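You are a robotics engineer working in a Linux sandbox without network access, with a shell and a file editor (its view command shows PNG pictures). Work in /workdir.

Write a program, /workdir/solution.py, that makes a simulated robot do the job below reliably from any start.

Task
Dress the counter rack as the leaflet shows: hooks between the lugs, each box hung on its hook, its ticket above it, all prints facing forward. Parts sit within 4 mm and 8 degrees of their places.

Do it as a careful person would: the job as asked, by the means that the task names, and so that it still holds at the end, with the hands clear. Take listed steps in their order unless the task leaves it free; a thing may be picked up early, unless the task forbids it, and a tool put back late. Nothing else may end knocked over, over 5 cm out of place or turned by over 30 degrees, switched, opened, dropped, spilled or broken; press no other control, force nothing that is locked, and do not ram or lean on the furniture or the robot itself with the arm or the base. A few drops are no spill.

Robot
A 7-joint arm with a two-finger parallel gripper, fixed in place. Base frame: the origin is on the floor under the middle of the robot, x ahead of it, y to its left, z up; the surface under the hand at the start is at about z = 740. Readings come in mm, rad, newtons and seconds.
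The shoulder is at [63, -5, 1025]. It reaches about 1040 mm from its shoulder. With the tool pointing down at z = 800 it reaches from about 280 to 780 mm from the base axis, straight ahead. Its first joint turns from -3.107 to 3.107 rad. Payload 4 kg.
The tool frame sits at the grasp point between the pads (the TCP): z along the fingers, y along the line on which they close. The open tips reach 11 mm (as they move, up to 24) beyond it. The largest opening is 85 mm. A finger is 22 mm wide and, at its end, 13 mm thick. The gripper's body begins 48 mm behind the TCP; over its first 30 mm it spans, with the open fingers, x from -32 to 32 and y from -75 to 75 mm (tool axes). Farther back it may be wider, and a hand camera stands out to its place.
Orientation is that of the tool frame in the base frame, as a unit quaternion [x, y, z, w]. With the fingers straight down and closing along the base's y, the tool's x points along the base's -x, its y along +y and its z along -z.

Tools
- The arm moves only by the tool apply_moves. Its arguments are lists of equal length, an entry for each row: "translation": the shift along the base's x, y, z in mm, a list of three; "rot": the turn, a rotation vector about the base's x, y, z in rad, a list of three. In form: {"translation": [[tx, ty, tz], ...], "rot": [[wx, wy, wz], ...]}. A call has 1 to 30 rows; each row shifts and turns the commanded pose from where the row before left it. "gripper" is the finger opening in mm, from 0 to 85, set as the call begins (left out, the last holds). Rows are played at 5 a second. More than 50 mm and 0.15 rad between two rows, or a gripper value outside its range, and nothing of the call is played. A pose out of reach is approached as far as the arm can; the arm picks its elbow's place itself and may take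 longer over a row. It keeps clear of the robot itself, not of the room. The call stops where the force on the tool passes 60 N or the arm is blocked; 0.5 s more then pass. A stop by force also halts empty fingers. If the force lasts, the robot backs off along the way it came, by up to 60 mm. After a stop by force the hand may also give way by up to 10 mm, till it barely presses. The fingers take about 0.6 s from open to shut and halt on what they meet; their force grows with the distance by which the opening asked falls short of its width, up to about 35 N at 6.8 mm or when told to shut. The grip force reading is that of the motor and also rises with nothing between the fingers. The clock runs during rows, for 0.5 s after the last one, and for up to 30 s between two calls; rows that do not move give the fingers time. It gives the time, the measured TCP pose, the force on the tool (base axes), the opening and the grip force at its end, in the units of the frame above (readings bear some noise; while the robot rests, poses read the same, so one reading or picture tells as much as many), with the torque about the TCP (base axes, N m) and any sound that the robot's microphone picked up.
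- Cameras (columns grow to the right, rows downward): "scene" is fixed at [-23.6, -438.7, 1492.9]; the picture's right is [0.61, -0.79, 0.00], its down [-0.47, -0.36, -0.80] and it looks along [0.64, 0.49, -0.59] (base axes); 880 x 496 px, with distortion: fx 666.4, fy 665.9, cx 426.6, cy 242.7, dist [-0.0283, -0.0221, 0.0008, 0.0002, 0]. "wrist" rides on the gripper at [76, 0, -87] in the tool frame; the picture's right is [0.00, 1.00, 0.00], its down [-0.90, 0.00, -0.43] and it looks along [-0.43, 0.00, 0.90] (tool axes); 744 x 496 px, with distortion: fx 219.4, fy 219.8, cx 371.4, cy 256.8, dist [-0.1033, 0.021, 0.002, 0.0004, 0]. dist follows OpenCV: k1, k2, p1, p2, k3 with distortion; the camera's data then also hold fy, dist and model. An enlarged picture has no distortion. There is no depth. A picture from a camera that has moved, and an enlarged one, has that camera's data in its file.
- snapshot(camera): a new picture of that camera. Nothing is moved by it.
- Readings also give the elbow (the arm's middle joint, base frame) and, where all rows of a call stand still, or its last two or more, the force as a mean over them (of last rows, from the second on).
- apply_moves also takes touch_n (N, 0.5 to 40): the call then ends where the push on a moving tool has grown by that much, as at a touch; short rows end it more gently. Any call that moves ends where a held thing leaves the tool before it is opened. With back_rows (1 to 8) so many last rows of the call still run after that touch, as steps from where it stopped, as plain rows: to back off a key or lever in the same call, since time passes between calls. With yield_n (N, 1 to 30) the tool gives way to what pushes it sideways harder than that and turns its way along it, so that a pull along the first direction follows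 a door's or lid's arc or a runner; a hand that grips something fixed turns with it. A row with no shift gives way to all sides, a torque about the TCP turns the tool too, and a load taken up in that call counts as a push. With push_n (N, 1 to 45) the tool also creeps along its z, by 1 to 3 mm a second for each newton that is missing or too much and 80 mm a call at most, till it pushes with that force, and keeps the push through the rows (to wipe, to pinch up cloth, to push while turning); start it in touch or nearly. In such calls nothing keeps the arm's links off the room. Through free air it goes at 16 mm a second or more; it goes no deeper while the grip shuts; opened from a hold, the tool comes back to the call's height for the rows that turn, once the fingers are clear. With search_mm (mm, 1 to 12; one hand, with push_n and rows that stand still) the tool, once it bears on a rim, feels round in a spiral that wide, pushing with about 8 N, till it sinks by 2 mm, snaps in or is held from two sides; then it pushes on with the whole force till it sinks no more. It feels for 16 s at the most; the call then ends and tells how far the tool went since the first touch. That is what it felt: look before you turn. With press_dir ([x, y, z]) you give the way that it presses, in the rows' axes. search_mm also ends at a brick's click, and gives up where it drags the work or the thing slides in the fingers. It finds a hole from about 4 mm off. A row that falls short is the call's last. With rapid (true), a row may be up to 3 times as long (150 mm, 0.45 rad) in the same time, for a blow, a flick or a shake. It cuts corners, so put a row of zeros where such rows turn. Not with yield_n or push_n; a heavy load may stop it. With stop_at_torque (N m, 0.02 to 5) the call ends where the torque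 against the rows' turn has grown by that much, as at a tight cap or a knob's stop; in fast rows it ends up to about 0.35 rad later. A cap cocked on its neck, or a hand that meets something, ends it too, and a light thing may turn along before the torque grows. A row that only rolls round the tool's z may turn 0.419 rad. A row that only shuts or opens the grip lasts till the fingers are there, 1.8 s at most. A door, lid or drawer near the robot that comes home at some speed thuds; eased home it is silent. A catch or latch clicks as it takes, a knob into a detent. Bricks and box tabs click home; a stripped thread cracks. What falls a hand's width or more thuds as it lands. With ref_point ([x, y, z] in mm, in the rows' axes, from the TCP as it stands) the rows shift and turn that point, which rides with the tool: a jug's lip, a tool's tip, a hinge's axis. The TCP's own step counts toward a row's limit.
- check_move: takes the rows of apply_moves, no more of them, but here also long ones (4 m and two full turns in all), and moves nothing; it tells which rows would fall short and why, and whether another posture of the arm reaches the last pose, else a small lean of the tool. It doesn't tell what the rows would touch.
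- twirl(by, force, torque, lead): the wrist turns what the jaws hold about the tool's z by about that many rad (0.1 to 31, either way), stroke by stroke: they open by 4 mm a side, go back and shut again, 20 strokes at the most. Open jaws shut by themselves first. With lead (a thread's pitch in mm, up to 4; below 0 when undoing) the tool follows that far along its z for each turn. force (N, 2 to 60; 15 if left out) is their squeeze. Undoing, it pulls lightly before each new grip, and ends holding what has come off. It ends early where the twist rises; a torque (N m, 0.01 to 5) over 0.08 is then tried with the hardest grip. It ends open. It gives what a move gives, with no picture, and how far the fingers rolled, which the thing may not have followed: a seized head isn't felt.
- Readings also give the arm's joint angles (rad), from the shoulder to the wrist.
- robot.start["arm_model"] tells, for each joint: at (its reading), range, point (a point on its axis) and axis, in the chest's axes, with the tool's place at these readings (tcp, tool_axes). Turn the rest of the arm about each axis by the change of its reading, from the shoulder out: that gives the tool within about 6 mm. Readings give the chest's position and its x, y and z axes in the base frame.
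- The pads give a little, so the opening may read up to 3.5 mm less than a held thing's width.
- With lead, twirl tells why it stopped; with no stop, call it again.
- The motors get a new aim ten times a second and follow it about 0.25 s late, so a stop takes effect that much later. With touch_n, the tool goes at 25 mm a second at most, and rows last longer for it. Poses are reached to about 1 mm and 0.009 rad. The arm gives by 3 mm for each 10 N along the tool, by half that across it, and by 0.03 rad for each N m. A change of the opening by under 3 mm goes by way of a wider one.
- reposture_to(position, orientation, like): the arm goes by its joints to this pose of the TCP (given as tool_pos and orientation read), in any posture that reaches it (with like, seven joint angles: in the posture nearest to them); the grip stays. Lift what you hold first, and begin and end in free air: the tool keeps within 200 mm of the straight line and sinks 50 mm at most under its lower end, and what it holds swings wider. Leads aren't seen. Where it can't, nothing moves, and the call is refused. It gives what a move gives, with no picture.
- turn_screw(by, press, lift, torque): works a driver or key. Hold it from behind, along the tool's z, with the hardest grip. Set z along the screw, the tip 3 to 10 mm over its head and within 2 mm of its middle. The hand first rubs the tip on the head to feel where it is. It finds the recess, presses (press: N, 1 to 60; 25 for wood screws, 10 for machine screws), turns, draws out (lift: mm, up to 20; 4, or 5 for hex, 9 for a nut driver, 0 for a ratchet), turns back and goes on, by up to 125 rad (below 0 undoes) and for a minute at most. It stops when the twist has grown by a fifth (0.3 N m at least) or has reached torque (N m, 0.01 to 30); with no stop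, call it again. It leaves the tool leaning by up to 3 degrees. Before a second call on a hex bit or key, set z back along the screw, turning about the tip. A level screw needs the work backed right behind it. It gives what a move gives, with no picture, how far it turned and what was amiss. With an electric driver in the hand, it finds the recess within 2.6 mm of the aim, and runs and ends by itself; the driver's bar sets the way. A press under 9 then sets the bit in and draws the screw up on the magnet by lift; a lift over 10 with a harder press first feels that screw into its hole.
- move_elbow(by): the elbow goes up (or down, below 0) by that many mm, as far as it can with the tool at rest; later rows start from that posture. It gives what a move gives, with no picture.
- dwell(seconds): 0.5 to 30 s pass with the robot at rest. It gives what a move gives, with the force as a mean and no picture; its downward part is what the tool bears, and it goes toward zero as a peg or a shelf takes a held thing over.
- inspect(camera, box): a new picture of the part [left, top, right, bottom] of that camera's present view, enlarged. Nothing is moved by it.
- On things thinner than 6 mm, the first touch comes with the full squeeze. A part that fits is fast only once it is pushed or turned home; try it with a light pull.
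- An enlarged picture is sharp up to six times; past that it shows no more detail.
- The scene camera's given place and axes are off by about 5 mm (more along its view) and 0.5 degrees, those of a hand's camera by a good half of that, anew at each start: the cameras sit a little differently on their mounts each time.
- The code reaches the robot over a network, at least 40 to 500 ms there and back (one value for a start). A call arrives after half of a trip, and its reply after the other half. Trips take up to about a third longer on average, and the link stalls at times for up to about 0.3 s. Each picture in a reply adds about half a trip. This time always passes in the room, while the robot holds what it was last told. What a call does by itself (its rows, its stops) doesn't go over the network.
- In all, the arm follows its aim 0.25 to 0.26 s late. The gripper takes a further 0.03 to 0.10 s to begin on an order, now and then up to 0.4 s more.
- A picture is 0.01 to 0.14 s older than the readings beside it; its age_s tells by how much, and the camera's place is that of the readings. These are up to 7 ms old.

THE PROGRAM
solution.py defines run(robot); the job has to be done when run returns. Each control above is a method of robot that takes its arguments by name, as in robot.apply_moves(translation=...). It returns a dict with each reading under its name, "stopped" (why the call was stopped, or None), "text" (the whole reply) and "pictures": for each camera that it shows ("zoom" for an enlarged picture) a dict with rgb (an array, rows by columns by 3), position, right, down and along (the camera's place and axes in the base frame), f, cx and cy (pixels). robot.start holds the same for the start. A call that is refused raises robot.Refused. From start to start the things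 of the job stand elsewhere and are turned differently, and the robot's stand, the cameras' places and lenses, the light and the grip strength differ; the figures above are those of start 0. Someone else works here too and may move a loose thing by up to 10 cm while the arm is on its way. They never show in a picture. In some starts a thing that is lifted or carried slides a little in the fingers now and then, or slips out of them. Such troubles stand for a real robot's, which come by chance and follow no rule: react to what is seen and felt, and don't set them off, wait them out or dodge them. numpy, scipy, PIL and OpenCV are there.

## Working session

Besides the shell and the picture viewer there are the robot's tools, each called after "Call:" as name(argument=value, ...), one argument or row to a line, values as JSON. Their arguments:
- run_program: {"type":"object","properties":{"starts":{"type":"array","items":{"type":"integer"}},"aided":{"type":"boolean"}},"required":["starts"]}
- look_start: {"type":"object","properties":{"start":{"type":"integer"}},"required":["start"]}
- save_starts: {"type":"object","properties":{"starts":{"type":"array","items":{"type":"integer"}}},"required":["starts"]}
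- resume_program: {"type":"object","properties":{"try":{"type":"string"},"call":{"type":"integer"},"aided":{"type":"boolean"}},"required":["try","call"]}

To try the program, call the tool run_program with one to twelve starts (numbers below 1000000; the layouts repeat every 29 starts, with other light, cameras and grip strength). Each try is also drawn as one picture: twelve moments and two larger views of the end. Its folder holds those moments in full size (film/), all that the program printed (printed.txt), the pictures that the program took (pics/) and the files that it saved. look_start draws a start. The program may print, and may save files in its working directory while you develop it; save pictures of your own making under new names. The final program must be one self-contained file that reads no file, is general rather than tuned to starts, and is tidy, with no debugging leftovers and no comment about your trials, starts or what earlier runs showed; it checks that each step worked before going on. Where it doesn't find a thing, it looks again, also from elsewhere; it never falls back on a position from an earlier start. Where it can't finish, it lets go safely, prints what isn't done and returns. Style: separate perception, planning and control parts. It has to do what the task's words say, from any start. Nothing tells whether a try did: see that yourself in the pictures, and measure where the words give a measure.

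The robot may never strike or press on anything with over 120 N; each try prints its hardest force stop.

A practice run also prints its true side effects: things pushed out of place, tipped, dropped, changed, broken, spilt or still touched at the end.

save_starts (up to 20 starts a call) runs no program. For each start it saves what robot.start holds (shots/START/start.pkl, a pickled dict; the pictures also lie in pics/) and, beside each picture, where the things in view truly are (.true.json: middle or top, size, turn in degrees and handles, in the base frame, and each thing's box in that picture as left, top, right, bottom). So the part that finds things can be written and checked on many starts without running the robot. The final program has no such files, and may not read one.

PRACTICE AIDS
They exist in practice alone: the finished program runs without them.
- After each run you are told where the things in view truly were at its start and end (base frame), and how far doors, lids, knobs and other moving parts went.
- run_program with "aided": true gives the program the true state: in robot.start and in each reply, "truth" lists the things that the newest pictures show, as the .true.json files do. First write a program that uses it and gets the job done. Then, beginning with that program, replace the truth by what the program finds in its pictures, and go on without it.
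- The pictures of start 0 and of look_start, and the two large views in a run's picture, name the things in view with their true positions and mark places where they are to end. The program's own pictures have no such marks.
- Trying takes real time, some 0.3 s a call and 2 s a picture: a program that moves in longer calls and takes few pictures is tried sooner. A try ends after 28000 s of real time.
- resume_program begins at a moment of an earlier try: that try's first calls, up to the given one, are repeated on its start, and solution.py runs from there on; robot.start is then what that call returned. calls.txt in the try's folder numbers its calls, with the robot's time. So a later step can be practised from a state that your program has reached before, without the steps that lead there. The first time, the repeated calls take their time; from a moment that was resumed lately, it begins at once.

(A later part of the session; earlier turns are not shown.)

```bash
cd /workdir; cat src/m_control.py src/o_job.py
```

```text
# ======================================================================================
# Control: moving the arm and taking pictures
# ======================================================================================

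SHUT = 1.5                  # fingers that are no wider apart hold nothing


class Arm:
    """The robot's calls in terms of poses.  While `width` is set, a thing that wide is in the fingers,
    and `load` lists its blocks in the tool frame."""

    def __init__(self, robot):
        self.robot, self.width, self.load = robot, None, []
        self.kinematics = Kinematics(robot.start)
        self._read(robot.start)
        self.lens = View(robot.start["pictures"]["wrist"])
        self.mounts = [inverse(self.tool) @ self.lens.given]
        self.correction, self.grey = np.eye(4), None

    def _read(self, reply):
        self.tool = pose(reply["tool_pos"], Rotation.from_quat(reply["orientation"]).as_matrix())
        self.joints, self.gap, self.stopped = np.array(reply["joint angles"]), reply["finger_gap"], reply["stopped"]
        self.reply = reply  # DEV
        if self.width and self.gap < max(self.width - 5, SHUT):
            self.width, self.load = None, []
            note("LOST", self, self.tool, "")  # DEV
            raise Trouble("a part slipped from the fingers")

    def _call(self, control, **arguments):
        try:
            self._read(getattr(self.robot, control)(**arguments))
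        except self.robot.Refused as refusal:
            raise Refusal(f"{control} was refused: {refusal}") from refusal

    def _rows(self, shifts, turns, **options):
        self._call("apply_moves", translation=np.array(shifts).tolist(), rot=np.array(turns).tolist(), **options)

    def move(self, *goals, speed=150.0, **options):
        """Go through these poses on straight lines; true if the way was not cut short."""
        shifts, turns = [], []
        for start, goal in zip((self.tool,) + goals, goals):
            shift, turn = goal[:3, 3] - start[:3, 3], turn_between(start, goal)
            rows = 1 + int(max(np.linalg.norm(shift) * 5 / speed, np.linalg.norm(turn) / 0.13))
            shifts += [shift / rows] * rows
            turns += [turn / rows] * rows
        for i in range(0, len(shifts), 30):
            self._rows(shifts[i:i + 30], turns[i:i + 30], **options)
            note("move", self, goals[-1], options)  # DEV
            if self.stopped:
                return False
        return not goals or apart(self.tool, goals[-1])[0] < 8

    def go(self, *goals, speed=150.0):
        """Go through these poses, and make up what an earlier push has left between aim and hand."""
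        if not self.move(*goals, speed=speed) and (self.stopped or not self.move(goals[-1], speed=speed)):
            raise Trouble(f"a move was cut short: {self.stopped}")

    def feel(self, *goals, speed=20.0, force=4.0):
        """Go through these poses gently; true if nothing was touched on the way."""
        return self.move(*goals, speed=speed, touch_n=force)

    def settle(self, goal, within=0.5):
        """Take out what is left of the distance to a goal in free air."""
        for _ in range(4):
            distance, angle = apart(self.tool, goal)
            if distance < within and angle < 0.006:
                break
            self.go(goal, speed=60.0)

    def grip(self, gap, **options):
        self.width, self.load = None, []
        self._rows(np.zeros((4, 3)), np.zeros((4, 3)), gripper=float(min(gap, 85.0)), **options)
        note("grip", self, self.tool, gap)  # DEV

    def swing(self, joints):
        """Go by the joints to this posture, in legs short enough to keep to the planned arc.
        Where a leg is refused, the tool follows the arc in straight pieces."""
        legs = int(np.ceil(np.max(np.abs(joints - self.joints) / (0.7, 0.5, 0.7, 0.7, 1.0, 1.0, 1.5)) - 0.01))
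        for posture in np.linspace(self.joints, joints, legs + 1)[1:]:
            *arc, tool = self.kinematics.tools(np.linspace(self.joints, posture, 6)[1:])
            try:
                self._call("reposture_to", position=tool[:3, 3].tolist(), like=posture.tolist(),
                           orientation=Rotation.from_matrix(tool[:3, :3]).as_quat().tolist())
            except Refusal:
                log("  REFUSED", self.joints, posture)  # DEV
                self.go(*arc, tool)
            note("swing", self, tool, f"{self.joints} off {np.abs(self.joints - posture).max():.2f}")  # DEV
            if self.stopped or apart(self.tool, tool)[0] > 15:
                raise Trouble(f"a swing was cut short: {self.stopped}")

    @property
    def mount(self):
        """The hand camera's reported pose in the tool frame, averaged over the pictures so far."""
        mounts = np.array(self.mounts)
        return pose(mounts[:, :3, 3].mean(axis=0), Rotation.from_matrix(mounts[:, :3, :3]).mean().as_matrix())

    def picture(self, points=None, margin=10.0):
        """A picture from the hand camera at rest: all of its view, or enlarged around these points."""
        self._call("dwell", seconds=0.5)
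        if points is None:
            picture = self.robot.snapshot(camera="wrist")["pictures"]["wrist"]
        else:
            local, size = apply(inverse(self.tool @ self.mount @ self.correction), points), self.lens.size
            pixels, extra = self.lens.pixels(local), margin * self.lens.focal[0] / max(np.median(local[:, 2]), 50.0)
            half = size * np.clip(np.max((np.ptp(pixels, axis=0) / 2 + extra) / size), 1 / 12, 1 / 2)
            middle = np.clip((pixels.min(axis=0) + pixels.max(axis=0)) / 2, half, size - half)
            box = [int(round(edge)) for edge in (*(middle - half), *(middle + half))]
            reply = self.robot.inspect(camera="wrist", box=box)
            picture = reply["pictures"]["zoom"]
            self.seen = reply.get("truth")  # DEV
        view = View(picture, self.correction, self.grey)
        self.mounts.append(inverse(self.tool) @ view.given)
        view.tool = view.given @ inverse(self.mount)
        view.hand = placed(hand_outline(self.gap), view.tool)
        keep_picture(view, picture, self)  # DEV
        return view


class Pilot:
    """Takes the hand, with what it holds, from place to place."""

    def __init__(self, arm, scene):
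        self.arm, self.scene, self.planner = arm, scene, Planner(arm.kinematics, scene)

    def travel(self, goals, proceed=lambda: True):
        """Go to the first of these poses, in a posture from which the others can be followed.  Before it
        leaves free air the hand asks whether to proceed; true if it did."""
        arm = self.arm
        blocks = hand_blocks(round(arm.gap)) + arm.load
        way_out, postures, way_in = self.planner.route(arm.tool, arm.joints, goals, blocks, self.scene.obstacles())
        arm.go(*way_out)
        for joints in postures:
            arm.swing(joints)
        if not proceed():
            return False
        arm.go(*way_in, speed=100.0)
        return True

    def face(self, points, heading, slant, distance, subject=None):
        """Bring the hand camera to see these points from about this way and distance."""
        camera = self.arm.mount @ self.arm.correction
        self.travel([self.planner.viewpoint(points, camera, self.arm.load, heading, slant, distance, subject)])

    def look_here(self, points, margin=10.0):
        view = self.arm.picture(points, margin)
        view.hand += placed(self.arm.load, view.tool)
        return view

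    def look(self, points, headings, slant, distance, subject=None, margin=10.0):
        """Pictures of these points, from as many of these headings as can be reached."""
        views = []
        for heading in headings:
            try:
                self.face(points, heading, slant, distance, subject)
            except Trouble as trouble:
                print(f"A view is left out: {trouble}")
                continue
            views.append(self.look_here(points, margin))
        return views


# ======================================================================================
# Control: handling the parts
# ======================================================================================

class Handler:
    """Picks parts up and puts them on the rack.  `hand` is the held part's pose in the tool frame."""

    def __init__(self, pilot, lookout):
        self.pilot, self.lookout = pilot, lookout
        self.arm, self.scene, self.planner = pilot.arm, pilot.scene, pilot.planner
        self.part = self.hand = self.grip = self.width = None

    def tool_for(self, place):
        return place @ inverse(self.hand)

    def carry(self, places, proceed=lambda: True):
        tools = [self.tool_for(place) for place in places]
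        return self.pilot.travel(tools + [backed_off(tools[-1])], proceed)

    def hold(self, hand):
        self.hand = between_pads(hand, self.grip)
        self.arm.width, self.arm.load = self.width, placed(self.part.shape.blocks, self.hand)

    def pick(self, part, transfer):
        arm, scene = self.arm, self.scene
        grasp, lifted = part.place @ transfer.tool, scene.way_out(part)[0] @ transfer.tool
        self.pilot.travel([backed_off(grasp), grasp, lifted])
        arm.grip(self.planner.opening(transfer.width, grasp, scene.obstacles(part)))
        self.lookout.confirm(part)
        grasp = part.place @ transfer.tool
        arm.go(grasp @ pose(50 * DOWN), speed=60.0)
        try:
            if not arm.feel(grasp, speed=25.0) and apart(arm.tool, grasp)[0] > 4:
                raise Trouble(f"something is in the way of the {part.name}")
            self.lookout.confirm(part)
            self.close_on(part, transfer)
        except Trouble:
            arm.move(backed_off(arm.tool), speed=60.0)
            raise
        way = [self.tool_for(place @ inverse(part.place) @ arm.tool @ self.hand) for place in scene.way_out(part)]
        part.lose()
        arm.go(*way[-2::-1], speed=40.0)
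        self.measure()

    def close_on(self, part, transfer):
        arm, grasp = self.arm, part.place @ transfer.tool
        opening = arm.gap
        tips = apply(grasp, corners_of(hand_blocks(round(transfer.width))[:2]))[:, 2].min()
        flat = part.kind == "ticket" and abs(part.place[2, 1]) > 0.95 and tips + 3 > part.middle()[2] < TABLE_Z + 25
        if apart(arm.tool, grasp)[0] > 0.8 and not arm.stopped:
            arm.feel(grasp, speed=10.0)
        if flat:
            arm.grip(transfer.width + 6)
            arm.feel(shifted(grasp, 5 * DOWN), speed=6.0)
        hand = inverse(arm.tool) @ part.place
        arm.grip(0, **({"push_n": 2.0, "press_dir": DOWN.tolist()} if flat else {}))
        arm.grip(0)
        if abs(arm.gap - transfer.width) > 4 or arm.gap < SHUT:
            arm.grip(opening)
            part.lose()
            raise Trouble(f"the fingers did not close on the {part.name}")
        self.part, self.grip, self.width = part, transfer.tool, transfer.width
        self.hold(hand)

    def measure(self, hook=None):
        """See how the part sits in the hand now and, in the same picture, where the hook for it is."""
        arm, part, scene = self.arm, self.part, self.scene
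        points = apply(arm.tool @ self.hand, corners_of(part.shape.blocks))
        view = arm.picture(points if hook is None else np.vstack([points, hook.blocks()[0].corners()]))
        shape, fits = part.shape.pinched(inverse(self.hand), self.width), []
        for sigma in ((0.4, 1.0, 5.0, 0.04, 0.012, 0.012), (0.4, 6.0, 8.0, 0.2, 0.02, 0.02)):
            guess = Guess(view.tool @ self.hand, pad_frame(view.tool, self.width), sigma)
            fits.append(refine(shape, [view], guess, scene.blocks()))
            show(part, [view], fits[-1], guess.place, "held")  # DEV
            if fits[-1].worth > 1.4:
                break
        fit = max(fits, key=lambda fit: fit.worth)
        if not fit.sure:
            raise Trouble(f"the {part.name} sits oddly in the fingers")
        self.hold(inverse(view.tool) @ fit.place)
        if hook is not None:
            place = scene.dipped(hook) if scene.boxes[hook.seat].done else hook.place
            fit = self.lookout.fit(hook, [view], place, 0.7, 0.15, 0.008, 0.008, placed(arm.load, view.tool))
            hook.place = fit.place if fit.sure else place

    def height_over(self, place):
        return (inverse(place) @ self.arm.tool @ self.hand)[2, 3]

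    def hang_hook(self, aside):
        """Lower the hook over the bar, with its long front plate as a guide; true once it is felt to rest there."""
        arm, goal = self.arm, self.scene.goal(self.part) @ pose(aside)
        by_the_sides = self.width == HEAD_WIDTH
        arm.settle(self.tool_for(goal @ pose((0, -1.5, PLATE + 6))), 0.8)
        if not arm.feel(self.tool_for(goal @ pose((0, -1.5, 26)))):
            return False
        arm.settle(self.tool_for(goal @ pose((0, 0, 24))))
        arm.feel(self.tool_for(goal @ pose(11 * DOWN)), speed=10.0, force=5.0)
        log("  HOOK height", self.height_over(goal), bool(arm.stopped))  # DEV
        return -8.0 < self.height_over(goal) < (9.0 if by_the_sides else 3.0)

    def hang_box(self, aside):
        """Pass the box's tab along the prong and lower it; true if nothing stopped it."""
        tools = [self.tool_for(place @ pose(np.take(aside, (0, 2, 1)) * 2)) for place in self.scene.way_in(self.part)]
        self.arm.settle(tools[0], 1.0)
        if not self.arm.feel(*tools[1:-1]):
            return False
        self.arm.feel(self.tool_for(self.scene.way_in(self.part)[-1] @ pose(1.5 * DOWN)), speed=8.0)
        return True

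    def slot_ticket(self, aside):
        """Lower the ticket's tongue into the hook's slot and set it down against the slot's front wall,
        where it cannot tip forward, and toward its place along the bar; true once it is down."""
        arm, slot = self.arm, self.scene.way_in(self.part)[-1]
        goal = slot @ pose(0.7 * np.array(aside))
        arm.settle(self.tool_for(goal @ pose((TONGUE + 4) * UP)), 0.4)
        arm.feel(self.tool_for(goal @ pose(3 * UP)), speed=8.0)
        log("  TICKET height", self.height_over(goal))  # DEV
        if self.height_over(goal) > 8.0:
            return False
        along = np.clip((inverse(slot) @ self.scene.goal(self.part))[0, 3], -0.7, 0.7)
        goal = slot @ pose((along, -1.0, 0), 0.03 * LEFT)
        arm.go(self.tool_for(goal @ pose(3 * UP)), speed=10.0)
        arm.feel(self.tool_for(goal @ pose(2.5 * DOWN)), speed=8.0)
        log("  TICKET down", self.height_over(goal), self.scene.rack[:3, :3].T @ arm.reply["contact_force"])  # DEV
        return self.height_over(goal) < 2.0

    def put_on_rack(self):
        part, scene = self.part, self.scene
        put = {"hook": self.hang_hook, "box": self.hang_box, "ticket": self.slot_ticket}[part.kind]
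        if not self.carry(scene.way_in(part), self.lookout.rack_stands):
            self.lookout.find_rack()
            self.carry(scene.way_in(part))
        for aside in ((0, 0, 0), (0, 0, 0), (1.5, 0, 0), (-1.5, 0, 0), (0, -1, 0), (0, 1, 0)):
            self.measure(None if part.kind == "hook" else scene.hooks[part.seat])
            if put(aside):
                return self.lookout.check(part, self.let_go())
            self.arm.go(self.tool_for(scene.way_in(part)[0]), speed=30.0)
        raise Trouble(f"the {part.name} does not go into its place")

    def set_down(self, way):
        """Put the held part down on the table, by feel.  A ticket falls over there and has to be sought."""
        part, rest = self.part, way[-1]
        self.carry([shifted(rest, 45 * UP), shifted(rest, 3 * UP)])
        self.arm.feel(self.tool_for(shifted(rest, (2 if part.kind == "ticket" else 8) * DOWN)), speed=15.0)
        part.place = self.let_go()
        if part.kind == "ticket":
            part.lose()
        else:
            self.lookout.confirm(part)

    def drag(self, part, drag):
        """Press the shut fingers on a part and draw it along.  It has to be sought afterwards."""
        arm, above = self.arm, shifted(drag.tool, 6 * UP)
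        arm.grip(0)
        self.pilot.travel([backed_off(above), above, shifted(above, drag.shift)])
        self.lookout.confirm(part)
        part.lose()
        if arm.feel(above, speed=25.0) and not arm.feel(shifted(drag.tool, 8 * DOWN), speed=8.0, force=3.0):
            arm.move(shifted(arm.tool, drag.shift), speed=20.0, push_n=5.0, press_dir=DOWN.tolist())
            part.last_seen = shifted(part.last_seen, drag.shift)
        clear = shifted(arm.tool, max(above[2, 3] - arm.tool[2, 3], 0) * UP)
        arm.go(clear, backed_off(clear), speed=60.0)

    def let_go(self):
        """Open the fingers and draw the hand back.  Gives the place at which the part was let go."""
        arm, place = self.arm, self.arm.tool @ self.hand
        arm.grip(self.planner.opening(self.width, arm.tool, self.scene.obstacles()))
        self.part.last_seen, self.part = place, None
        arm.go(backed_off(arm.tool), speed=60.0)
        return place

    def free_hand(self):
        """After trouble: set down what is still in the fingers, or note where it was lost."""
        arm, part = self.arm, self.part
        if part is None:
            return
        try:
            if arm.gap > SHUT:
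                self.set_down(self.planner.put_down(part, inverse(self.hand), self.width))
        finally:
            if self.part is not None:
                part.last_seen, self.part = arm.tool @ self.hand, None
                if arm.gap > SHUT:
                    arm.feel(shifted(arm.tool, (arm.tool[2, 3] - TABLE_Z) * DOWN), speed=25.0)
                    arm.grip(arm.gap + OPENINGS[0])
                    arm.move(backed_off(arm.tool), speed=60.0)


# ======================================================================================
# The job
# ======================================================================================

ROUND, MOST_TRIES = 5, 20   # a part is tried so often before the others get their turn, and so often in all


class Job:
    def __init__(self, robot):
        self.scene = Scene()
        self.pilot = Pilot(Arm(robot), self.scene)
        self.lookout = Lookout(self.pilot)
        self.handler = Handler(self.pilot, self.lookout)
        self.stuck = None       # a part for whose sake others are taken off the rack
        watch(self)  # DEV

    def due(self):
        """The parts of the leaflet's next step (hooks, boxes, tickets): those begun first, then the nearest."""
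        scene, shoulder = self.scene, self.pilot.arm.kinematics.shoulder
        for parts in ([self.stuck] if self.stuck else [], scene.hooks, scene.boxes, scene.tickets):
            parts = [part for part in parts if not part.done and part.tries < MOST_TRIES
                     and (part.kind == "hook" or scene.hooks[part.seat].done)]
            if parts:
                return sorted(parts, key=lambda part: (
                    part.tries // ROUND, -part.tries,
                    np.inf if part.place is None else np.linalg.norm(part.middle() - shoulder)))
        return []

    def choose(self, parts):
        """The first of these parts that is in sight and can be got at, and its next move.
        If there is none, what is in the way of one is put aside."""
        planner, in_sight = self.pilot.planner, [part for part in parts if part.place is not None]
        for part in in_sight:
            if move := planner.transfer(part, aside=part is self.stuck) or planner.drag(part):
                part.tries += 1
                return part, move
            log("NO GRIP", part.name, where(self.scene, part.place))  # DEV
        for part in in_sight:
            if (other := planner.in_the_way(part)) and (move := planner.transfer(other, aside=True)):
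                self.stuck, part.tries = part, part.tries + 1
                return other, move
        for part in parts:
            part.tries += ROUND
        raise Trouble("out of sight or out of reach: " + ", ".join(part.name for part in parts))

    def handle(self, part, move):
        log("PART", part.name, where(self.scene, part.place), describe(move))  # DEV
        if isinstance(move, Drag):
            self.handler.drag(part, move)
        elif move.rest:
            self.handler.pick(part, move)
            self.handler.set_down(move.rest)
            if part is self.stuck:
                self.stuck = None
        else:
            self.handler.pick(part, move)
            self.handler.put_on_rack()

    def recover(self):
        """Free the hand and look anew."""
        with contextlib.suppress(Trouble):
            self.handler.free_hand()
        with contextlib.suppress(Trouble):
            self.lookout.survey()

    def work(self):
        self.lookout.find_rack()
        self.lookout.survey()
        for _ in range(3):
            while parts := self.due():
                try:
                    part, move = self.choose(parts)
                    self.handle(part, move)
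                    if part.place is None:
                        self.lookout.survey()
                except Trouble as trouble:
                    print(f"Looking again: {trouble}")
                    log("TROUBLE", trouble)  # DEV
                    self.recover()
            with contextlib.suppress(Trouble):
                self.lookout.check_rack()
            if not self.due():
                break

    def finish(self):
        """Leave the hand empty and clear of the rack, and tell what is not done."""
        with contextlib.suppress(Trouble):
            self.handler.free_hand()
        with contextlib.suppress(Trouble):
            if self.scene.rack is not None:
                self.lookout.stand_back()
        undone = [part.name for part in self.scene.parts if not part.done]
        print("Not done: " + ", ".join(undone) if undone else "The rack is dressed.")


def run(robot):
    job = Job(robot)
    try:
        job.work()
    except Trouble as trouble:
        print(f"Giving up: {trouble}")
    finally:
        job.finish()
        report(job)  # DEV
```

```bash
cd /workdir; cat src/n_lookout.py src/e_scene.py src/z_dev.py; cat tmp/x7.py tmp/x7a.py
```

```text
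# ======================================================================================
# Control: looking for things, and looking whether they are where they should be
# ======================================================================================

LIKELY = 0.42               # the least score of a search that is worth a closer look


class Lookout:
    def __init__(self, pilot):
        self.pilot, self.arm, self.scene = pilot, pilot.arm, pilot.scene

    @property
    def ahead(self):
        """The heading from the rack's front toward its back."""
        return bearing(self.scene.rack[:3, 1])

    def stand_back(self):
        self.pilot.face(apply(self.scene.rack, [(0, -110, 0)]), self.ahead, 0.3, 460.0)

    def _overviews(self):
        """Pictures of the whole table, from both cameras and with the arm in various places."""
        for heading in (None, 0.0, 0.8, -0.8, 1.5, -1.5):
            if heading is not None:
                spot = pose(TABLE_Z * UP, heading * UP) @ pose(560 * RIGHT)
                yield from self.pilot.look(apply(spot, grid((-450, 450), (-450, 450), [0])), [heading], 0.3, 520.0)
            yield View(self.arm.robot.snapshot(camera="scene")["pictures"]["scene"])

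    def find_rack(self):
        """Find the rack, and with it the hand camera's true place.  What hangs on the rack goes with it."""
        scene, before, rack = self.scene, self.scene.rack, Thing("rack", RACK, "yellow")
        label_rest = [pose(-np.mean(LABEL[2:]) * BACK)]
        table = ground(pose(TABLE_Z * UP), (-1000, 1000, -1000, 1000), 10.0, [])
        for overview in self._overviews():
            fits = search(rack, label_rest, [overview], table, step=10.0)
            log("RACK", [round(float(f.score), 2) for f in fits])  # DEV
            if not fits or fits[0].score < LIKELY:
                continue
            scene.move_rack(pose([*fits[0].place[:2, 3], TABLE_Z], bearing(fits[0].place[:3, 0]) * UP))
            points = apply(scene.rack, [(x, y, z) for x in (-135, 135) for y, z in ((-90, 0), (0, LUG_TOP))])
            views = self.pilot.look(points, self.ahead + np.array([-1.4, 0, 1.4]), 0.1, 290.0, margin=20.0)
            if len(views) > 1:
                place, correction, support = calibrate(views, scene.rack, scene.taken())
                log("CALIB", place.tolist(), correction[:3, 3], turn_between(np.eye(4), correction) * 1000, support)  # DEV
                if support > (0.8 if before is None else 0.65):
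                    scene.move_rack(place)
                    if before is None:
                        scene.table, self.arm.correction = place, correction
                    return
            scene.move_rack(before)
        raise Trouble("the rack was not found")

    def rack_stands(self, views=None):
        """Whether the rack is still where it was, as seen in these views or from where the hand is.
        If it is, its place is sharpened."""
        scene = self.scene
        views = views or [self.pilot.look_here(corners_of(placed(RACK.blocks, scene.rack)))]
        fit = refine(RACK, views, about(scene.rack, RACK, 2.0, 0.2, 0.001, 0.01), scene.taken())
        log(f"  RACK again {fit.score:.2f} {fit.support:.2f}", rel(scene.rack, fit.place), rack_error(views, fit.place))  # DEV
        if not fit.sure or apart(fit.place, scene.rack)[0] > 2.5:
            return False
        x, y, _ = (inverse(scene.rack) @ fit.place)[:3, 3]
        scene.rack = scene.rack @ nudge(0.3 * np.array([x, y, 0, 0, 0, turn_between(scene.rack, fit.place)[2]]))
        return True

    def _tiles(self, y, slant):
        table = self.scene.table
        tiles = [apply(table, grid((x - 190, x + 190), (y - 195, y + 195), [0])) for x in (-300, -150, 0, 150, 280)]
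        nearer_first = 1 if apply(inverse(table), self.arm.tool[:3, 3])[0] < 0 else -1
        views = [view for tile in tiles[::nearer_first]
                 for view in self.pilot.look(tile, [bearing(table[:3, 1])], slant, 430.0)]
        if len(views) < 3:
            raise Trouble("the table cannot be looked over")
        self.arm.grey = np.median([plain_grey(view.rgb) for view in views], axis=0)
        for view in views:
            view.grey = self.arm.grey
        return views

    def _ticket_views(self):
        """A picture along the ticket holder, in which the tickets show their faces."""
        holder = self.scene.holders[1]
        if holder.place is None or all(ticket.done for ticket in self.scene.tickets):
            return []
        along = holder.place[:3, 1] * np.sign(holder.place[:3, 1] @ self.scene.table[:3, 1])
        return self.pilot.look(corners_of(holder.blocks()), [bearing(along)], 0.5, 340.0, holder, 45.0)

    def fit(self, thing, views, place, slide=2.0, sink=0.4, lean=0.02, turn=0.03, blockers=()):
        """The thing's fit near a place, in those of the views that show it."""
        views, others = showing(views, apply(place, thing.shape.middle), -30) or views, self.scene.blocks(thing)
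        guess = about(place, thing.shape, slide, sink, lean, turn)
        fit = refine(thing.shape, views, guess, others + list(blockers), (2.5, 1.0) if slide > 1 else (1.0,))
        if thing.kind != "hook":
            fit = fit._replace(place=levelled(fit.place, thing.shape, others))
        show(thing, views, fit, place)  # DEV
        return fit

    def survey(self):
        """Look over the table: check what is known and seek what is not."""
        scene = self.scene
        if self.arm.gap < 80:
            self.stand_back()
            self.arm.grip(85)
        views = self._tiles(-95, 0.3)
        if not self.rack_stands(views):
            self.find_rack()
        self._recheck(scene.boxes + scene.holders + scene.hooks, views)
        self._seek_all(scene.boxes + scene.holders, views)
        views += self._ticket_views()
        self._recheck(scene.tickets, views)
        self._seek_all(scene.tickets + scene.hooks, views)
        for elsewhere in ((90, 0.3), (-60, 0.75)):
            if any(part.place is None and part.tries < MOST_TRIES for part in scene.parts):
                self._seek_all(scene.things, self._tiles(*elsewhere))

    def _recheck(self, things, views):
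        for thing in things:
            if thing.place is not None and not thing.done and showing(views, thing.middle()):
                fit = self.fit(thing, views, thing.place)
                thing.place = fit.place
                if not fit.sure:
                    thing.lose()

    def _searches(self, thing):
        """Where to seek a thing, likeliest first: rests, and a frame with an area in it."""
        scene = self.scene
        holder = {"hook": scene.holders[0], "ticket": scene.holders[1]}.get(thing.kind)
        if holder is not None and holder.place is not None:
            area = (-80, 80, -5, 5) if thing.kind == "hook" else (-5, 5, -50, 50)
            yield thing.laid_out, pose(holder.place[:3, 3], bearing(holder.place[:3, 0]) * UP), area
        elif thing.last_seen is None or thing.kind in ("box", "holder"):
            yield thing.laid_out, scene.table, FREE_TABLE
        if thing.kind == "hook" and thing.last_seen is not None:
            yield [resting(HOOK, lift=-PLATE)], scene.seat(1), (-135, 135, 0, 0)
        if thing.kind == "ticket" and scene.lost_at_rack(thing):
            yield thing.fallen, scene.rack @ pose((0, -HANGS_AHEAD, TAB_LEVEL)), (-120, 120, -25, 25)
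        if thing.fallen and thing.last_seen is not None:
            x, y, _ = apply(inverse(scene.table) @ thing.last_seen, thing.shape.middle)
            yield thing.fallen, scene.table, (x - 160, x + 160, y - 160, y + 160)
        if thing.fallen:
            yield thing.fallen, scene.table, np.add(FREE_TABLE, (-60, 150, 0, 0))

    def _seek_all(self, things, views):
        for thing in things:
            if thing.place is None and self.scene.lost_at_rack(thing):
                self.judge(thing, self.front_views([thing]), self.scene.goal(thing))
            if thing.place is None and thing.tries < MOST_TRIES:
                thing.place = self._seek(thing, views)

    def _seek(self, thing, views):
        scene, best = self.scene, Fit(None, 0.0, 0.0)
        for rests, frame, area in self._searches(thing):
            loose = rests is not thing.laid_out
            fits = self._search(thing, rests, views, frame, area, 5.0)
            log("SEEK", thing.name, loose, [(round(float(f.score), 2), where(scene, f.place)) for f in fits])  # DEV
            for rough in (fit for fit in fits[:3] if fit.score > LIKELY):
                fit = None if loose else self._right_way_round(thing, self.fit(thing, views, rough.place), views)
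                if fit is None or fit.worth < 1.4:
                    fit = self._look_closely(thing, rough.place, rests if loose else [], frame[2, 3])
                if fit.worth > 1.35:
                    return fit.place
                if fit.worth > max(best.worth, 1.25 if loose else 0.0):
                    best = fit
        return best.place if best.sure else None

    def _search(self, thing, rests, views, frame, area, step):
        others, on_table = self.scene.blocks(thing), frame[2, 3] < TABLE_Z + CRUISE
        points = ground(frame, area, step, others if rests is thing.fallen else [])
        return search(thing, rests, views, points, others, self.scene.taken(thing) if on_table else [], step)

    def _leaning_fit(self, thing, views, place):
        """The fit of a thing that may lean on something, followed for as long as it gets better."""
        best = Fit(place, 0.0, 0.0)
        for lean in (0.05, 0.12, 0.12, 0.06):
            fit = self.fit(thing, views, best.place, 1.5, 1.5, lean, 0.05)
            if fit.worth < best.worth + 0.01 and lean > 0.1:
                break
            best = max(best, fit, key=lambda fit: fit.worth)
        if thing.kind == "ticket":
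            turned_over = self.fit(thing, views, best.place @ pose(turn=np.pi * UP), 1.0, 1.0, 0.03, 0.03)
            best = max(best, turned_over, key=lambda fit: fit.worth + fit.score)
        return best

    def _right_way_round(self, thing, fit, views):
        """For a box, the fit with its print on the side where the views show it; None if they do not tell."""
        vote = print_ahead(thing, fit.place, views, self.scene.blocks(thing)) if thing.kind == "box" else 1.0
        if abs(vote) < 0.6:
            return None
        return fit if vote > 0 else self.fit(thing, views, fit.place @ pose(turn=np.pi * UP))

    def _look_closely(self, thing, place, rests, floor):
        """A thing's fit near a place, from two close views, and from more if a box's print does not show.
        The thing may also lie there in any of these rests, on a floor of this height."""
        middle, broad = apply(place, thing.shape.middle), place[:3, 1]
        heading = bearing(middle - self.arm.kinematics.shoulder)
        if thing.kind == "box" and abs(broad[2]) < 0.6:
            heading += wrap(2 * (bearing(broad) - heading)) / 2
        points = apply(place, corners_of(thing.shape.blocks))
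        views = self.pilot.look(points, [heading - 0.5, heading + 0.5], 0.55, 320.0, thing, 25.0)
        if rests and views:
            fits = self._search(thing, rests, views, pose([*middle[:2], floor]), (-24, 24, -24, 24), 4.0)
            fits = [self._leaning_fit(thing, views, start) for start in [place] + [fit.place for fit in fits[:3]]]
        else:
            fits = [self.fit(thing, views, place)] if views else []
        fit = max(fits, key=lambda fit: fit.worth + fit.score, default=Fit(place, 0.0, 0.0))
        for turned in (0, np.pi):
            if fit.sure and self._right_way_round(thing, fit, views) is None:
                views += self.pilot.look(points, [bearing(fit.place[:3, 1]) + turned], 0.8, 290.0, thing, 25.0)
        return self._right_way_round(thing, fit, views) or fit

    def confirm(self, part):
        """Check from where the hand is that a part has not moved, and sharpen its place.
        A view in which the part is hidden tells nothing."""
        view, others = self.pilot.look_here(corners_of(part.blocks()), 14.0), self.scene.blocks(part)
        edges = apply(part.place, part.shape.edges_seen(apply(inverse(part.place), view.eye))[0])
        if view.sees(edges, others).mean() < 0.25:
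            return
        fit = self.fit(part, [view], part.place)
        if not fit.sure or apart(fit.place, part.place)[0] > 6:
            part.lose()
            raise Trouble(f"the {part.name} is not as it was seen before")
        part.place = fit.place
        if part.kind == "box" and print_ahead(part, fit.place, [view], others) < -0.35:
            part.place = fit.place @ pose(turn=np.pi * UP)
            raise Trouble(f"the {part.name} has its print on the other side")

    def front_views(self, parts):
        points = np.vstack([apply(self.scene.goal(part), corners_of(part.shape.blocks)) for part in parts])
        return self.pilot.look(points, [self.ahead - 0.5, self.ahead + 0.5], 0.8, 290.0, margin=15.0)

    def judge(self, part, views, place):
        """Find a part near a place on the rack and note whether it sits as it should."""
        if not views:
            return
        fit = self.fit(part, views, place, 2.5, 1.5, 0.06, 0.04)
        if fit.worth < 1.4 and part.kind == "box":
            fit = max(fit, self.fit(part, views, place, 12.0, 4.0, 0.08, 0.15), key=lambda fit: fit.worth)
        if fit.worth < 1.8 and part.kind == "ticket":
            tipped = self.scene.goal(part) @ pose(2.5 * FRONT, 0.12 * RIGHT)
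            fit = max(fit, self.fit(part, views, tipped, 1.5, 1.0, 0.04, 0.03), key=lambda fit: fit.worth + fit.score)
        if not fit.sure:
            log("  JUDGE", part.name, "not there")  # DEV
            return part.lose()
        part.place = (self._right_way_round(part, fit, views) or fit).place
        part.done = self.scene.misfit(part) < (1.0 if part.done else 0.95)
        log("  JUDGE", part.name, f"{fit.score:.2f} misfit {self.scene.misfit(part):.2f}", rel(self.scene.goal(part), part.place))  # DEV

    def check(self, part, place):
        """Judge a part that was let go on the rack: from where the hand is and, in doubt, from the front."""
        self.judge(part, [self.pilot.look_here(apply(place, corners_of(part.shape.blocks)), 14.0)], place)
        if not part.done and (part.place is None or part.kind != "ticket"):
            self.judge(part, self.front_views([part]), place)

    def check_rack(self):
        """Judge all that is on the rack, from the front.  A hook is hidden by its box and vouched for by it."""
        self.stand_back()
        if not self.rack_stands():
            self.find_rack()
        for seat in range(3):
            parts = [part for part in self.scene.parts if part.seat == seat and part.done]
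            views = self.front_views(parts) if parts else []
            for part in parts[::-1]:
                if part.kind != "hook" or not self.scene.boxes[seat].done:
                    self.judge(part, views, part.place)


# ======================================================================================
# What is known of the table, and where the parts belong
# ======================================================================================

class Scene:
    """`rack` is the rack's place; `table` is where it first stood, and the rest of the room is known from there."""

    def __init__(self):
        self.rack = self.table = None
        self.hooks = [a_hook(f"{side} hook") for side in ("left", "middle", "right")]
        self.boxes, self.tickets = [a_box(colour) for colour in ORDER], [a_ticket(colour) for colour in ORDER]
        self.holders = holders()
        self.parts = self.hooks + self.boxes + self.tickets
        self.things = self.boxes + self.holders + self.tickets + self.hooks
        for index, part in enumerate(self.parts):
            part.seat = index % 3

    def move_rack(self, place):
        """Note a new place of the rack; what is on it goes with it."""
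        for part in self.parts:
            if part.done:
                part.place = place @ inverse(self.rack) @ part.place
        self.rack = place

    def blocks(self, *but):
        """The blocks of the rack and of all known things but these."""
        rack = [] if self.rack is None else placed(RACK.blocks, self.rack)
        return rack + [block for thing in self.things if thing not in but for block in thing.blocks()]

    def taken(self, *but):
        """The blocks of the known parts but these."""
        return [block for part in self.parts if part not in but for block in part.blocks()]

    def obstacles(self, *but, table=True):
        """Those blocks, and the table with what else stands on and around it: the leaflet, the things at
        its left end, the next table and the wall."""
        if self.rack is None:
            return [Block((-2000, -2000, 0), (2000, 2000, TABLE_Z + 270))]
        left, right, front, back = FREE_TABLE
        room = [Block((-1500, front - 100, -200), (1500, back + 100, 0)),
                Block((-1200, 0, 0), (-125, 200, 285), pose((0, 58, 0), (-0.3, 0, 0))),
                Block((-1200, front, 0), (left - 10, back, 150)), Block((right + 20, front, 0), (1200, back, 40)),
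                Block((-1500, back, 0), (1500, back + 100, 1200))]
        return self.blocks(*but) + placed(room if table else room[1:], self.rack if self.table is None else self.table)

    def seat(self, index):
        return self.rack @ pose(((index - 1) * PITCH, 0, BAR_TOP))

    def goal(self, part):
        """Where the leaflet has this part."""
        below = PRONG_Z - HANGS_BELOW - HOOK_DIP * HANGS_AHEAD
        offset = {"hook": (0, 0, 0), "box": (0, -HANGS_AHEAD, below), "ticket": (0, 0, HEAD_TOP)}[part.kind]
        return self.seat(part.seat) @ pose(offset)

    def lost_at_rack(self, part):
        """Whether a part was last seen so near its place that it may have fallen into it, or onto its box."""
        return part in self.parts and part.last_seen is not None and apart(part.last_seen, self.goal(part))[0] < 150

    def dipped(self, hook):
        """Where a hook on the bar is once its box has tipped it forward."""
        along = (inverse(self.goal(hook)) @ hook.place)[0, 3]
        return self.goal(hook) @ pose((along, -0.7, 0.15), HOOK_DIP * RIGHT)

    def way_in(self, part):
        """The places through which a part passes onto the rack."""
        if part.kind == "hook":
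            return [self.goal(part) @ pose(height * UP) for height in (PLATE + 10, PLATE / 2, 0)]
        hook = self.hooks[part.seat].place
        if part.kind == "ticket":
            return [hook @ pose((0, 0, HEAD_TOP + height)) for height in (TONGUE + 10, 0)]
        slips_back = 2.5
        prong = [PRONG_TIP + 15 * FRONT, PRONG_TIP, (0, PRONG_BEND + 2, PRONG_Z), (0, -HANGS_AHEAD - slips_back, PRONG_Z)]
        places = [pose(apply(hook, point) + HOLE_MIDDLE * DOWN, self.rack[:3, :3]) for point in prong]
        return places + [shifted(places[-1], (HANGS_BELOW - HOLE_MIDDLE) * DOWN)]

    def way_out(self, part):
        """The places through which a part came to where it is; it leaves through them backwards."""
        if part.kind == "box" and self.hooks[part.seat].done and apart(part.place, self.goal(part))[0] < 35:
            way = [pose(place[:3, 3], part.place[:3, :3]) for place in self.way_in(part)[:3]]
            return way + [shifted(part.place, 5 * UP), part.place]
        hung = part.kind != "box" and part.place[2, 2] > 0.9
        lift = 15 if not hung else PLATE + 10 if part.kind == "hook" else TONGUE + 10
        return [shifted(part.place, lift * UP), part.place]

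    def misfit(self, part):
        """How far a part is from its place, as a share of what is allowed.  A ticket's place goes with its hook."""
        corners, goal = corners_of(part.shape.blocks), self.goal(part)
        middle, turned = (corners.min(axis=0) + corners.max(axis=0)) / 2, apart(part.place, goal)[1]
        if part.kind == "ticket" and self.hooks[part.seat].done:
            goal = self.way_in(part)[-1]
        off = np.linalg.norm(apply(part.place, middle) - apply(goal, middle))
        return max(off / MOST_OFF[part.kind], turned / MOST_TURNED)


import pickle, time, traceback
np.set_printoptions(suppress=True, precision=2, linewidth=200)
LOG = open("log.txt", "w")
COUNT = [0]
JOB = [None]
T0 = time.time()
NAMES = {"hook": "display hook", "ticket": "hook ticket", "red box": "crayon box", "green box": "chalk box", "blue box": "paper clip box"}
def log(*a):
    print(*a, file=LOG, flush=True)
def watch(job): JOB[0] = job
def note(kind, arm, goal, extra):
    r = arm.reply; S = JOB[0].scene
    at = arm.tool[:3, 3] if S.rack is None else apply(inverse(S.rack), arm.tool[:3, 3])
    skip = ('t','tool_pos','orientation','contact_force','mean force','wrist_torque','finger_gap','grasp_force','joint angles','elbow','chest position','chest axes',"joints allow a turn about the tool's z of")
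    log(f"      {kind} t={r['t']} at {at.round(1)} miss {(arm.tool[:3,3]-goal[:3,3]).round(1)} {np.linalg.norm(turn_between(arm.tool,goal)):.3f} F {np.array(r['contact_force'])} gap {arm.gap} {extra or '' if isinstance(extra,dict) else extra} {arm.stopped or ''}",
        *[l for l in r['text'].split('\n') if l.split(':')[0] not in skip and l != arm.stopped and not l.startswith('stopped')])
def keep_picture(view, picture, arm):
    COUNT[0] += 1
    view.n = COUNT[0]; view.truth = getattr(arm, 'seen', None)
    S = JOB[0].scene
    p = dict(picture); p['rgb'] = cv2.imencode('.jpg', picture['rgb'], [cv2.IMWRITE_JPEG_QUALITY, 97, cv2.IMWRITE_JPEG_SAMPLING_FACTOR, cv2.IMWRITE_JPEG_SAMPLING_FACTOR_444])[1]
    with open("views.pkl", "ab") as f:
        pickle.dump(dict(n=COUNT[0], pic=p, correction=arm.correction, grey=arm.grey, tool=view.tool, gap=arm.gap, truth=view.truth, rack=S.rack,
                         places={t.name: t.place for t in S.things}, hand=JOB[0].handler.hand), f)
    log(f"      picture {COUNT[0]} f={picture['f']:.0f} real {time.time()-T0:.0f}")
def keep_fit(shape, views, guess, blockers, leeways):
    with open("refits.pkl", "ab") as f:
        pickle.dump(dict(marks=shape.marks if shape is not RACK else None, pics=[getattr(v, 'n', 0) for v in views], guess=(guess.place, guess.frame, guess.sigma), blockers=[(b.frame, b.half) for b in blockers], leeways=leeways), f)
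def rel(a, b):
    d = inverse(a) @ b
    return f"{d[:3,3].round(1)} {np.degrees(turn_between(np.eye(4), d)).round(1)}"
def where(S, place):
    p = inverse(S.rack) @ place
    return f"{p[:3,3].round(0)} yaw {np.degrees(bearing(p[:3,0])):.0f} down {-p[2,:3].round(2)}"
def centre_of(thing, place):
    c = corners_of(thing.shape.blocks)
    return apply(place, (0, -31.8, -8.5) if thing.kind == 'hook' else (c.min(0) + c.max(0)) / 2)
def show(thing, views, fit, place, tag="fit"):
    c = centre_of(thing, fit.place); err = ''
    T = [t for v in views for t in (v.truth or []) if t['name'] == NAMES.get(thing.name, NAMES.get(thing.kind, thing.name))]
    if T:
        t = min(T, key=lambda t: np.linalg.norm(t['centre'] - c))
        err = f"TRUE err {(JOB[0].scene.rack[:3,:3].T @ (c - t['centre'])).round(1)} tilt {np.degrees(np.arccos(np.clip(fit.place[2,2],-1,1))):.0f}/{t['tilt']}"
    log(f"    {tag} {thing.name} pics {[v.n for v in views]} score {fit.score:.2f} sup {fit.support:.2f} moved {rel(place, fit.place)} {err}")
    with open("fits.pkl", "ab") as f:
        pickle.dump(dict(tag=tag, name=thing.name, pics=[v.n for v in views], place=fit.place, guess=place, score=fit.score), f)
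def rack_error(views, place):
    T = [t for v in views for t in (v.truth or []) if 'rack' in t['name']]
    if not T: return ''
    S = JOB[0].scene; R = S.rack[:3, :3].T
    return f"TRUE err fit {(R @ (apply(place, (0, -22.5, 95)) - T[0]['centre'])).round(1)} kept {(R @ (apply(S.rack, (0, -22.5, 95)) - T[0]['centre'])).round(1)}"
def describe(transfer):
    if isinstance(transfer, Drag):
        R = JOB[0].scene.rack[:3, :3].T
        return f"DRAG by {(R @ transfer.shift).round()} z {R @ transfer.tool[:3, 2]} x {R @ transfer.tool[:3, 0]}"
    if abs(transfer.tool[2, 1]) > .5: return f"z {transfer.tool[:3, 2].round(1)} tip {apply(transfer.tool,(0,0,24)).round(1)} REST {where(JOB[0].scene, transfer.rest[-1])}"
    tool = transfer.tool; x = abs(tool[0, 1]) > .5; z = tool[:3, 2]
    lean = np.degrees(np.arctan2(z[1] if x else z[0], -z[2])); side = np.sign((np.cross(tool[:3, 0], z))[0 if x else 1]) * (-1 if x else 1)
    return f"{'xy'[1-int(x)]}{lean:+.0f}{'+' if side>0 else '-'} tip {apply(tool,(0,0,tip_reach(transfer.width))).round(1)} " + (f"REST {where(JOB[0].scene, transfer.rest[-1])}" if transfer.rest else '')
def report(job):
    log("END", job.pilot.arm.reply['t'], f"real {time.time()-T0:.0f}", [(p.name, p.tries) for p in job.scene.parts if p.tries != 1 or not p.done])
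    if job.scene.rack is not None:
        with open("end.pkl", "wb") as f: pickle.dump(dict(rack=job.scene.rack, places={t.name: t.place for t in job.scene.things}), f)
# development only: scripted drops
POS = {0: [464, 318, 1018], 1: [441, -96, 1110], 2: [133, 440, 1066], 3: [194, 323, 1103], 4: [322, -328, 1069], 5: [432, -157, 1102], 6: [468, 246, 1110], 7: [253, 278, 1108], 8: [469, -53, 1121], 9: [279, 252, 1122], 10: [291, 414, 1014], 11: [452, -302, 1042], 12: [337, -312, 1077], 13: [420, 186, 1044], 14: [432, -156, 1102], 15: [438, 141, 1112], 16: [290, 377, 1082], 17: [258, 380, 1093], 18: [431, 160, 1082], 19: [482, 251, 1026], 20: [118, 444, 1074], 21: [447, -109, 1082], 22: [440, -71, 1070], 23: [542, 33, 1013], 24: [332, 177, 1123], 25: [432, 189, 1066], 26: [457, 185, 1025], 27: [460, -9, 1051], 28: [455, -68, 1101]}
SCRIPT, FORCE, STOP = {}, set(), [None]
_put = Handler.put_on_rack
def _dropping_put(self):
    name = self.part.name
    if not SCRIPT.get(name): return _put(self)
    x, y, z, *turn = SCRIPT[name].pop(0)
    place = self.scene.rack @ pose((x, y, z), np.radians(turn or [0, 0, 0]))
    self.pilot.travel([self.tool_for(place)])
    log('DROP', name, where(self.scene, self.arm.tool @ self.hand))
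    z = np.zeros((4, 3)).tolist()
    self.arm.robot.apply_moves(translation=z, rot=z, gripper=self.width + 6)
    self.arm.move(shifted(self.arm.tool, 30 * UP))  if False else None
    self.arm._read(self.arm.robot.apply_moves(translation=[[0, 0, 20]] * 2 + z, rot=[[0, 0, 0]] * 6))  if self.part.kind == 'hook' else None
    self.arm._read(self.arm.robot.apply_moves(translation=z, rot=z, gripper=0.0))
    raise Trouble('dropped')
Handler.put_on_rack = _dropping_put
_picks = Planner.picks
def _forced_picks(self, part):
    if part.name in FORCE and part.place[2, 2] < 0.9:
        FORCE.discard(part.name); return [], False
    return _picks(self, part)
Planner.picks = _forced_picks
_due = Job.due
def _short_due(self):
    return [p for p in _due(self) if p.kind != STOP[0]] if STOP[0] != 'box' or not all(h.done for h in self.scene.hooks) else []
Job.due = _short_due
_plain_run = run
def run(robot):
    layout = min(POS, key=lambda s: np.linalg.norm(np.subtract(POS[s], robot.start['tool_pos'])))
    log('LAYOUT', layout)
    setup(layout)
    _plain_run(robot)
def setup(layout):
    global grips_on
    if layout == 8:
        plain = grips_on
        grips_on = lambda kind, shape: [g for g in plain(kind, shape) if kind != 'ticket' or g.width < 5]
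    if layout == 3:
        STOP[0] = 'box'
        SCRIPT.update({'left hook': [(-70, 0, 205)], 'middle hook': [(-165, -20, 90, 0, 0, 40)], 'right hook': [(40, -30, 245)]})
    if layout == 5:
        SCRIPT.update({'red ticket': [(-60, -150, 60, -60, 0, 0)], 'blue ticket': [(45, -12, 240)]}); FORCE.add('red ticket')
    if layout == 6:
        STOP[0] = 'ticket'
        SCRIPT.update({'red box': [(-45, -90, 130, -35, 0, 0)]}); FORCE.add('red box')
```

```bash
cd /workdir; for s in 3 5 6 8; do echo "== $s"; ls runs/029_start$s | head -20 | tr '\n' ' '; wc -l runs/029_start$s/log.txt runs/029_start$s/calls.txt; done; grep "^PART\|^TROUBLE\|^NO GRIP\|^DROP\|^END\|LOST" runs/029_start6/log.txt | cut -c1-170
```

```text
== 3
calls.txt end.pkl film film.png fits.pkl log.txt pics printed.txt refits.pkl solution.py views.pkl   1547 runs/029_start3/log.txt
  1214 runs/029_start3/calls.txt
  2761 total
== 5
calls.txt end.pkl film film.png fits.pkl log.txt pics printed.txt refits.pkl solution.py views.pkl   1314 runs/029_start5/log.txt
   991 runs/029_start5/calls.txt
  2305 total
== 6
calls.txt end.pkl film film.png fits.pkl log.txt pics printed.txt refits.pkl solution.py views.pkl   1446 runs/029_start6/log.txt
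  1199 runs/029_start6/calls.txt
  2645 total
== 8
calls.txt end.pkl film film.png fits.pkl log.txt pics printed.txt refits.pkl solution.py views.pkl   506 runs/029_start8/log.txt
  420 runs/029_start8/calls.txt
  926 total
PART middle hook [-196. -142.   56.] yaw 0 down [-0.   -0.01 -1.  ] y+0+ tip [  0.   0. -14.] 
PART right hook [-250. -142.   56.] yaw -0 down [-0.   -0.01 -1.  ] y+11+ tip [  2.7   0.  -13.7] 
      LOST t=266.3 at [ 87.3  -0.3 269.4] miss [0. 0. 0.] 0.000 F [ 0.   0.4 -0.3] gap 0.0  the held thing left the tool; the commanded pose is now the measured one heard
TROUBLE a part slipped from the fingers
PART right hook [27. -3. 20.] yaw 14 down [ 1.  0. -0.] DRAG by [-56. -57.   0.] z [-0.6   0.59 -0.54] x [-0.71 -0.71  0.  ]
PART right hook [-26. -53.  20.] yaw 125 down [ 1.   -0.02  0.01] y+135+ tip [0. 0. 0.] REST [ 265. -207.   14.] yaw -141 down [ 1.  -0.1  0. ]
TROUBLE a move was cut short: stopped in row 8: the force on the tool passed its limit at 78 N (the readings are from after the stop); the commanded pose is now the measu
PART right hook [-27. -53.  21.] yaw 179 down [ 1.   -0.    0.01] y+135+ tip [0. 0. 0.] REST [ 265. -207.   14.] yaw -141 down [ 1.  -0.1  0. ]
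TROUBLE a move was cut short: None
PART right hook [-27. -54.  21.] yaw -161 down [1.   0.   0.02] y+135+ tip [0. 0. 0.] REST [ 262. -204.   14.] yaw -139 down [ 1.  -0.1  0. ]
TROUBLE the right hook is not as it was seen before
PART left hook [-315. -165.   56.] yaw 4 down [ 0.02 -0.02 -1.  ] y+0+ tip [  0.   0. -14.] 
NO GRIP right hook [-28. -53.  20.] yaw 70 down [ 1.   -0.01 -0.01]
PART middle hook [ -0.   1. 185.] yaw 0 down [ 0.01  0.   -1.  ] y+0+ tip [  0.   0. -14.] REST [  30. -206.   35.] yaw 48 down [-0.  -0.1 -1. ]
TROUBLE the middle hook is not as it was seen before
PART right hook [-28. -54.  20.] yaw -138 down [1. 0. 0.] z [ 1.   0.2 -0. ] tip [  4.9 -27.  -27. ] REST [-345.  -64.   14.] yaw 87 down [ 1.  -0.1  0. ]
PART middle hook [  -4. -173.    7.] yaw 48 down [ 0.01  1.   -0.01] z [ 0.  1. -0.] tip [  0. -40. -27.] REST [ 250. -187.    7.] yaw -177 down [-0.  1. -0.]
PART middle hook [ 251. -192.    9.] yaw -177 down [-0.01  1.    0.  ] x+90+ tip [ 0.   7.  17.5] 
PART right hook [-346.  -62.   13.] yaw 86 down [ 1.   -0.09 -0.  ] y+56+ tip [ 3.3  0.  -2.2] REST [ 250. -195.   35.] yaw 93 down [-0.  -0.1 -1. ]
TROUBLE the right hook is not as it was seen before
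PART right hook [ 193. -194.    7.] yaw 94 down [ 0.01  1.   -0.02] x+90- tip [-0.  -4.  -0.5] REST [ 250. -187.    7.] yaw -177 down [-0.  1. -0.]
PART right hook [ 250. -186.    6.] yaw -177 down [-0.  1. -0.] x+34- tip [-0.  -5.   5.2] 
PART green box [-138. -203.   80.] yaw 104 down [-0. -0. -1.] x+23+ tip [  0.    3.8 -31.2] 
PART blue box [ -46. -166.   62.] yaw -134 down [ 0. -0. -1.] x+11+ tip [  0.    2.  -31.8] 
PART red box [ 130. -187.   88.] yaw 19 down [ 0.  0. -1.] x+23+ tip [  0.    3.8 -31.2] 
DROP red box [-43. -90. 130.] yaw -0 down [-0.    0.57 -0.82]
      LOST t=2194.2 at [-43.2 -99.3 122.2] miss [0. 0. 0.] 0.000 F [-0.3  0.5  0.4] gap 0.0   stops so far: 1, the hardest at 78 N
TROUBLE a part slipped from the fingers
PART red box [-24. -46.  17.] yaw -6 down [0. 1. 0.] DRAG by [ 126. -114.    0.] z [-0.03  0.68 -0.73] x [-0.04  0.73  0.68]
PART red box [  96. -149.    7.] yaw -8 down [ 0.01  1.   -0.01] x+90+ tip [  0.   4. -26.] REST [ 123. -233.    9.] yaw -132 down [-0.  1. -0.]
      LOST t=2548.8 at [  91.2 -175.2   42. ] miss [0. 0. 0.] 0.000 F [0.8 1.  3. ] gap 0.0   stops so far: 1, the hardest at 78 N
TROUBLE a part slipped from the fingers
TROUBLE out of sight or out of reach: red box
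PART red box [ 114. -154.    9.] yaw -10 down [0. 1. 0.] x+90+ tip [  0.   8. -22.] REST [  91. -203.   88.] yaw 48 down [-0. -0. -1.]
PART red box [  91. -202.   88.] yaw 48 down [ 0.  0. -1.] x+23+ tip [  0.    3.8 -31.2] 
      LOST t=2753.7 at [  92.8 -204.1  223.9] miss [0. 0. 0.] 0.000 F [ 0.3  0.3 -0.6] gap 0.0  stopped in row 5: the held thing left the tool; the commanded pose is now 
TROUBLE a part slipped from the fingers
PART red box [  92. -201.   88.] yaw 48 down [ 0.  0. -1.] x+23+ tip [  0.    3.8 -31.2] 
      LOST t=2847.6 at [  93.4 -204.1  224.7] miss [0. 0. 0.] 0.000 F [-0.1 -0.4  0.8] gap 0.0  stopped in row 5: the held thing left the tool; the commanded pose is now 
TROUBLE a part slipped from the fingers
PART red box [  93. -202.   88.] yaw 47 down [ 0.  0. -1.] x+23+ tip [  0.    3.8 -31.2] 
PART red box [-90. -50. 138.] yaw 1 down [-0.   -0.03 -1.  ] x+23+ tip [  0.    3.8 -31.2] 
PART green box [ -1. -35. 139.] yaw -15 down [ 0.    0.01 -1.  ] x+23+ tip [  0.    1.5 -25.7] 
END 3353.8 real 5812 [('middle hook', 3), ('right hook', 10), ('red box', 13), ('green box', 2), ('red ticket', 0), ('green ticket', 0), ('blue ticket', 0)]
```

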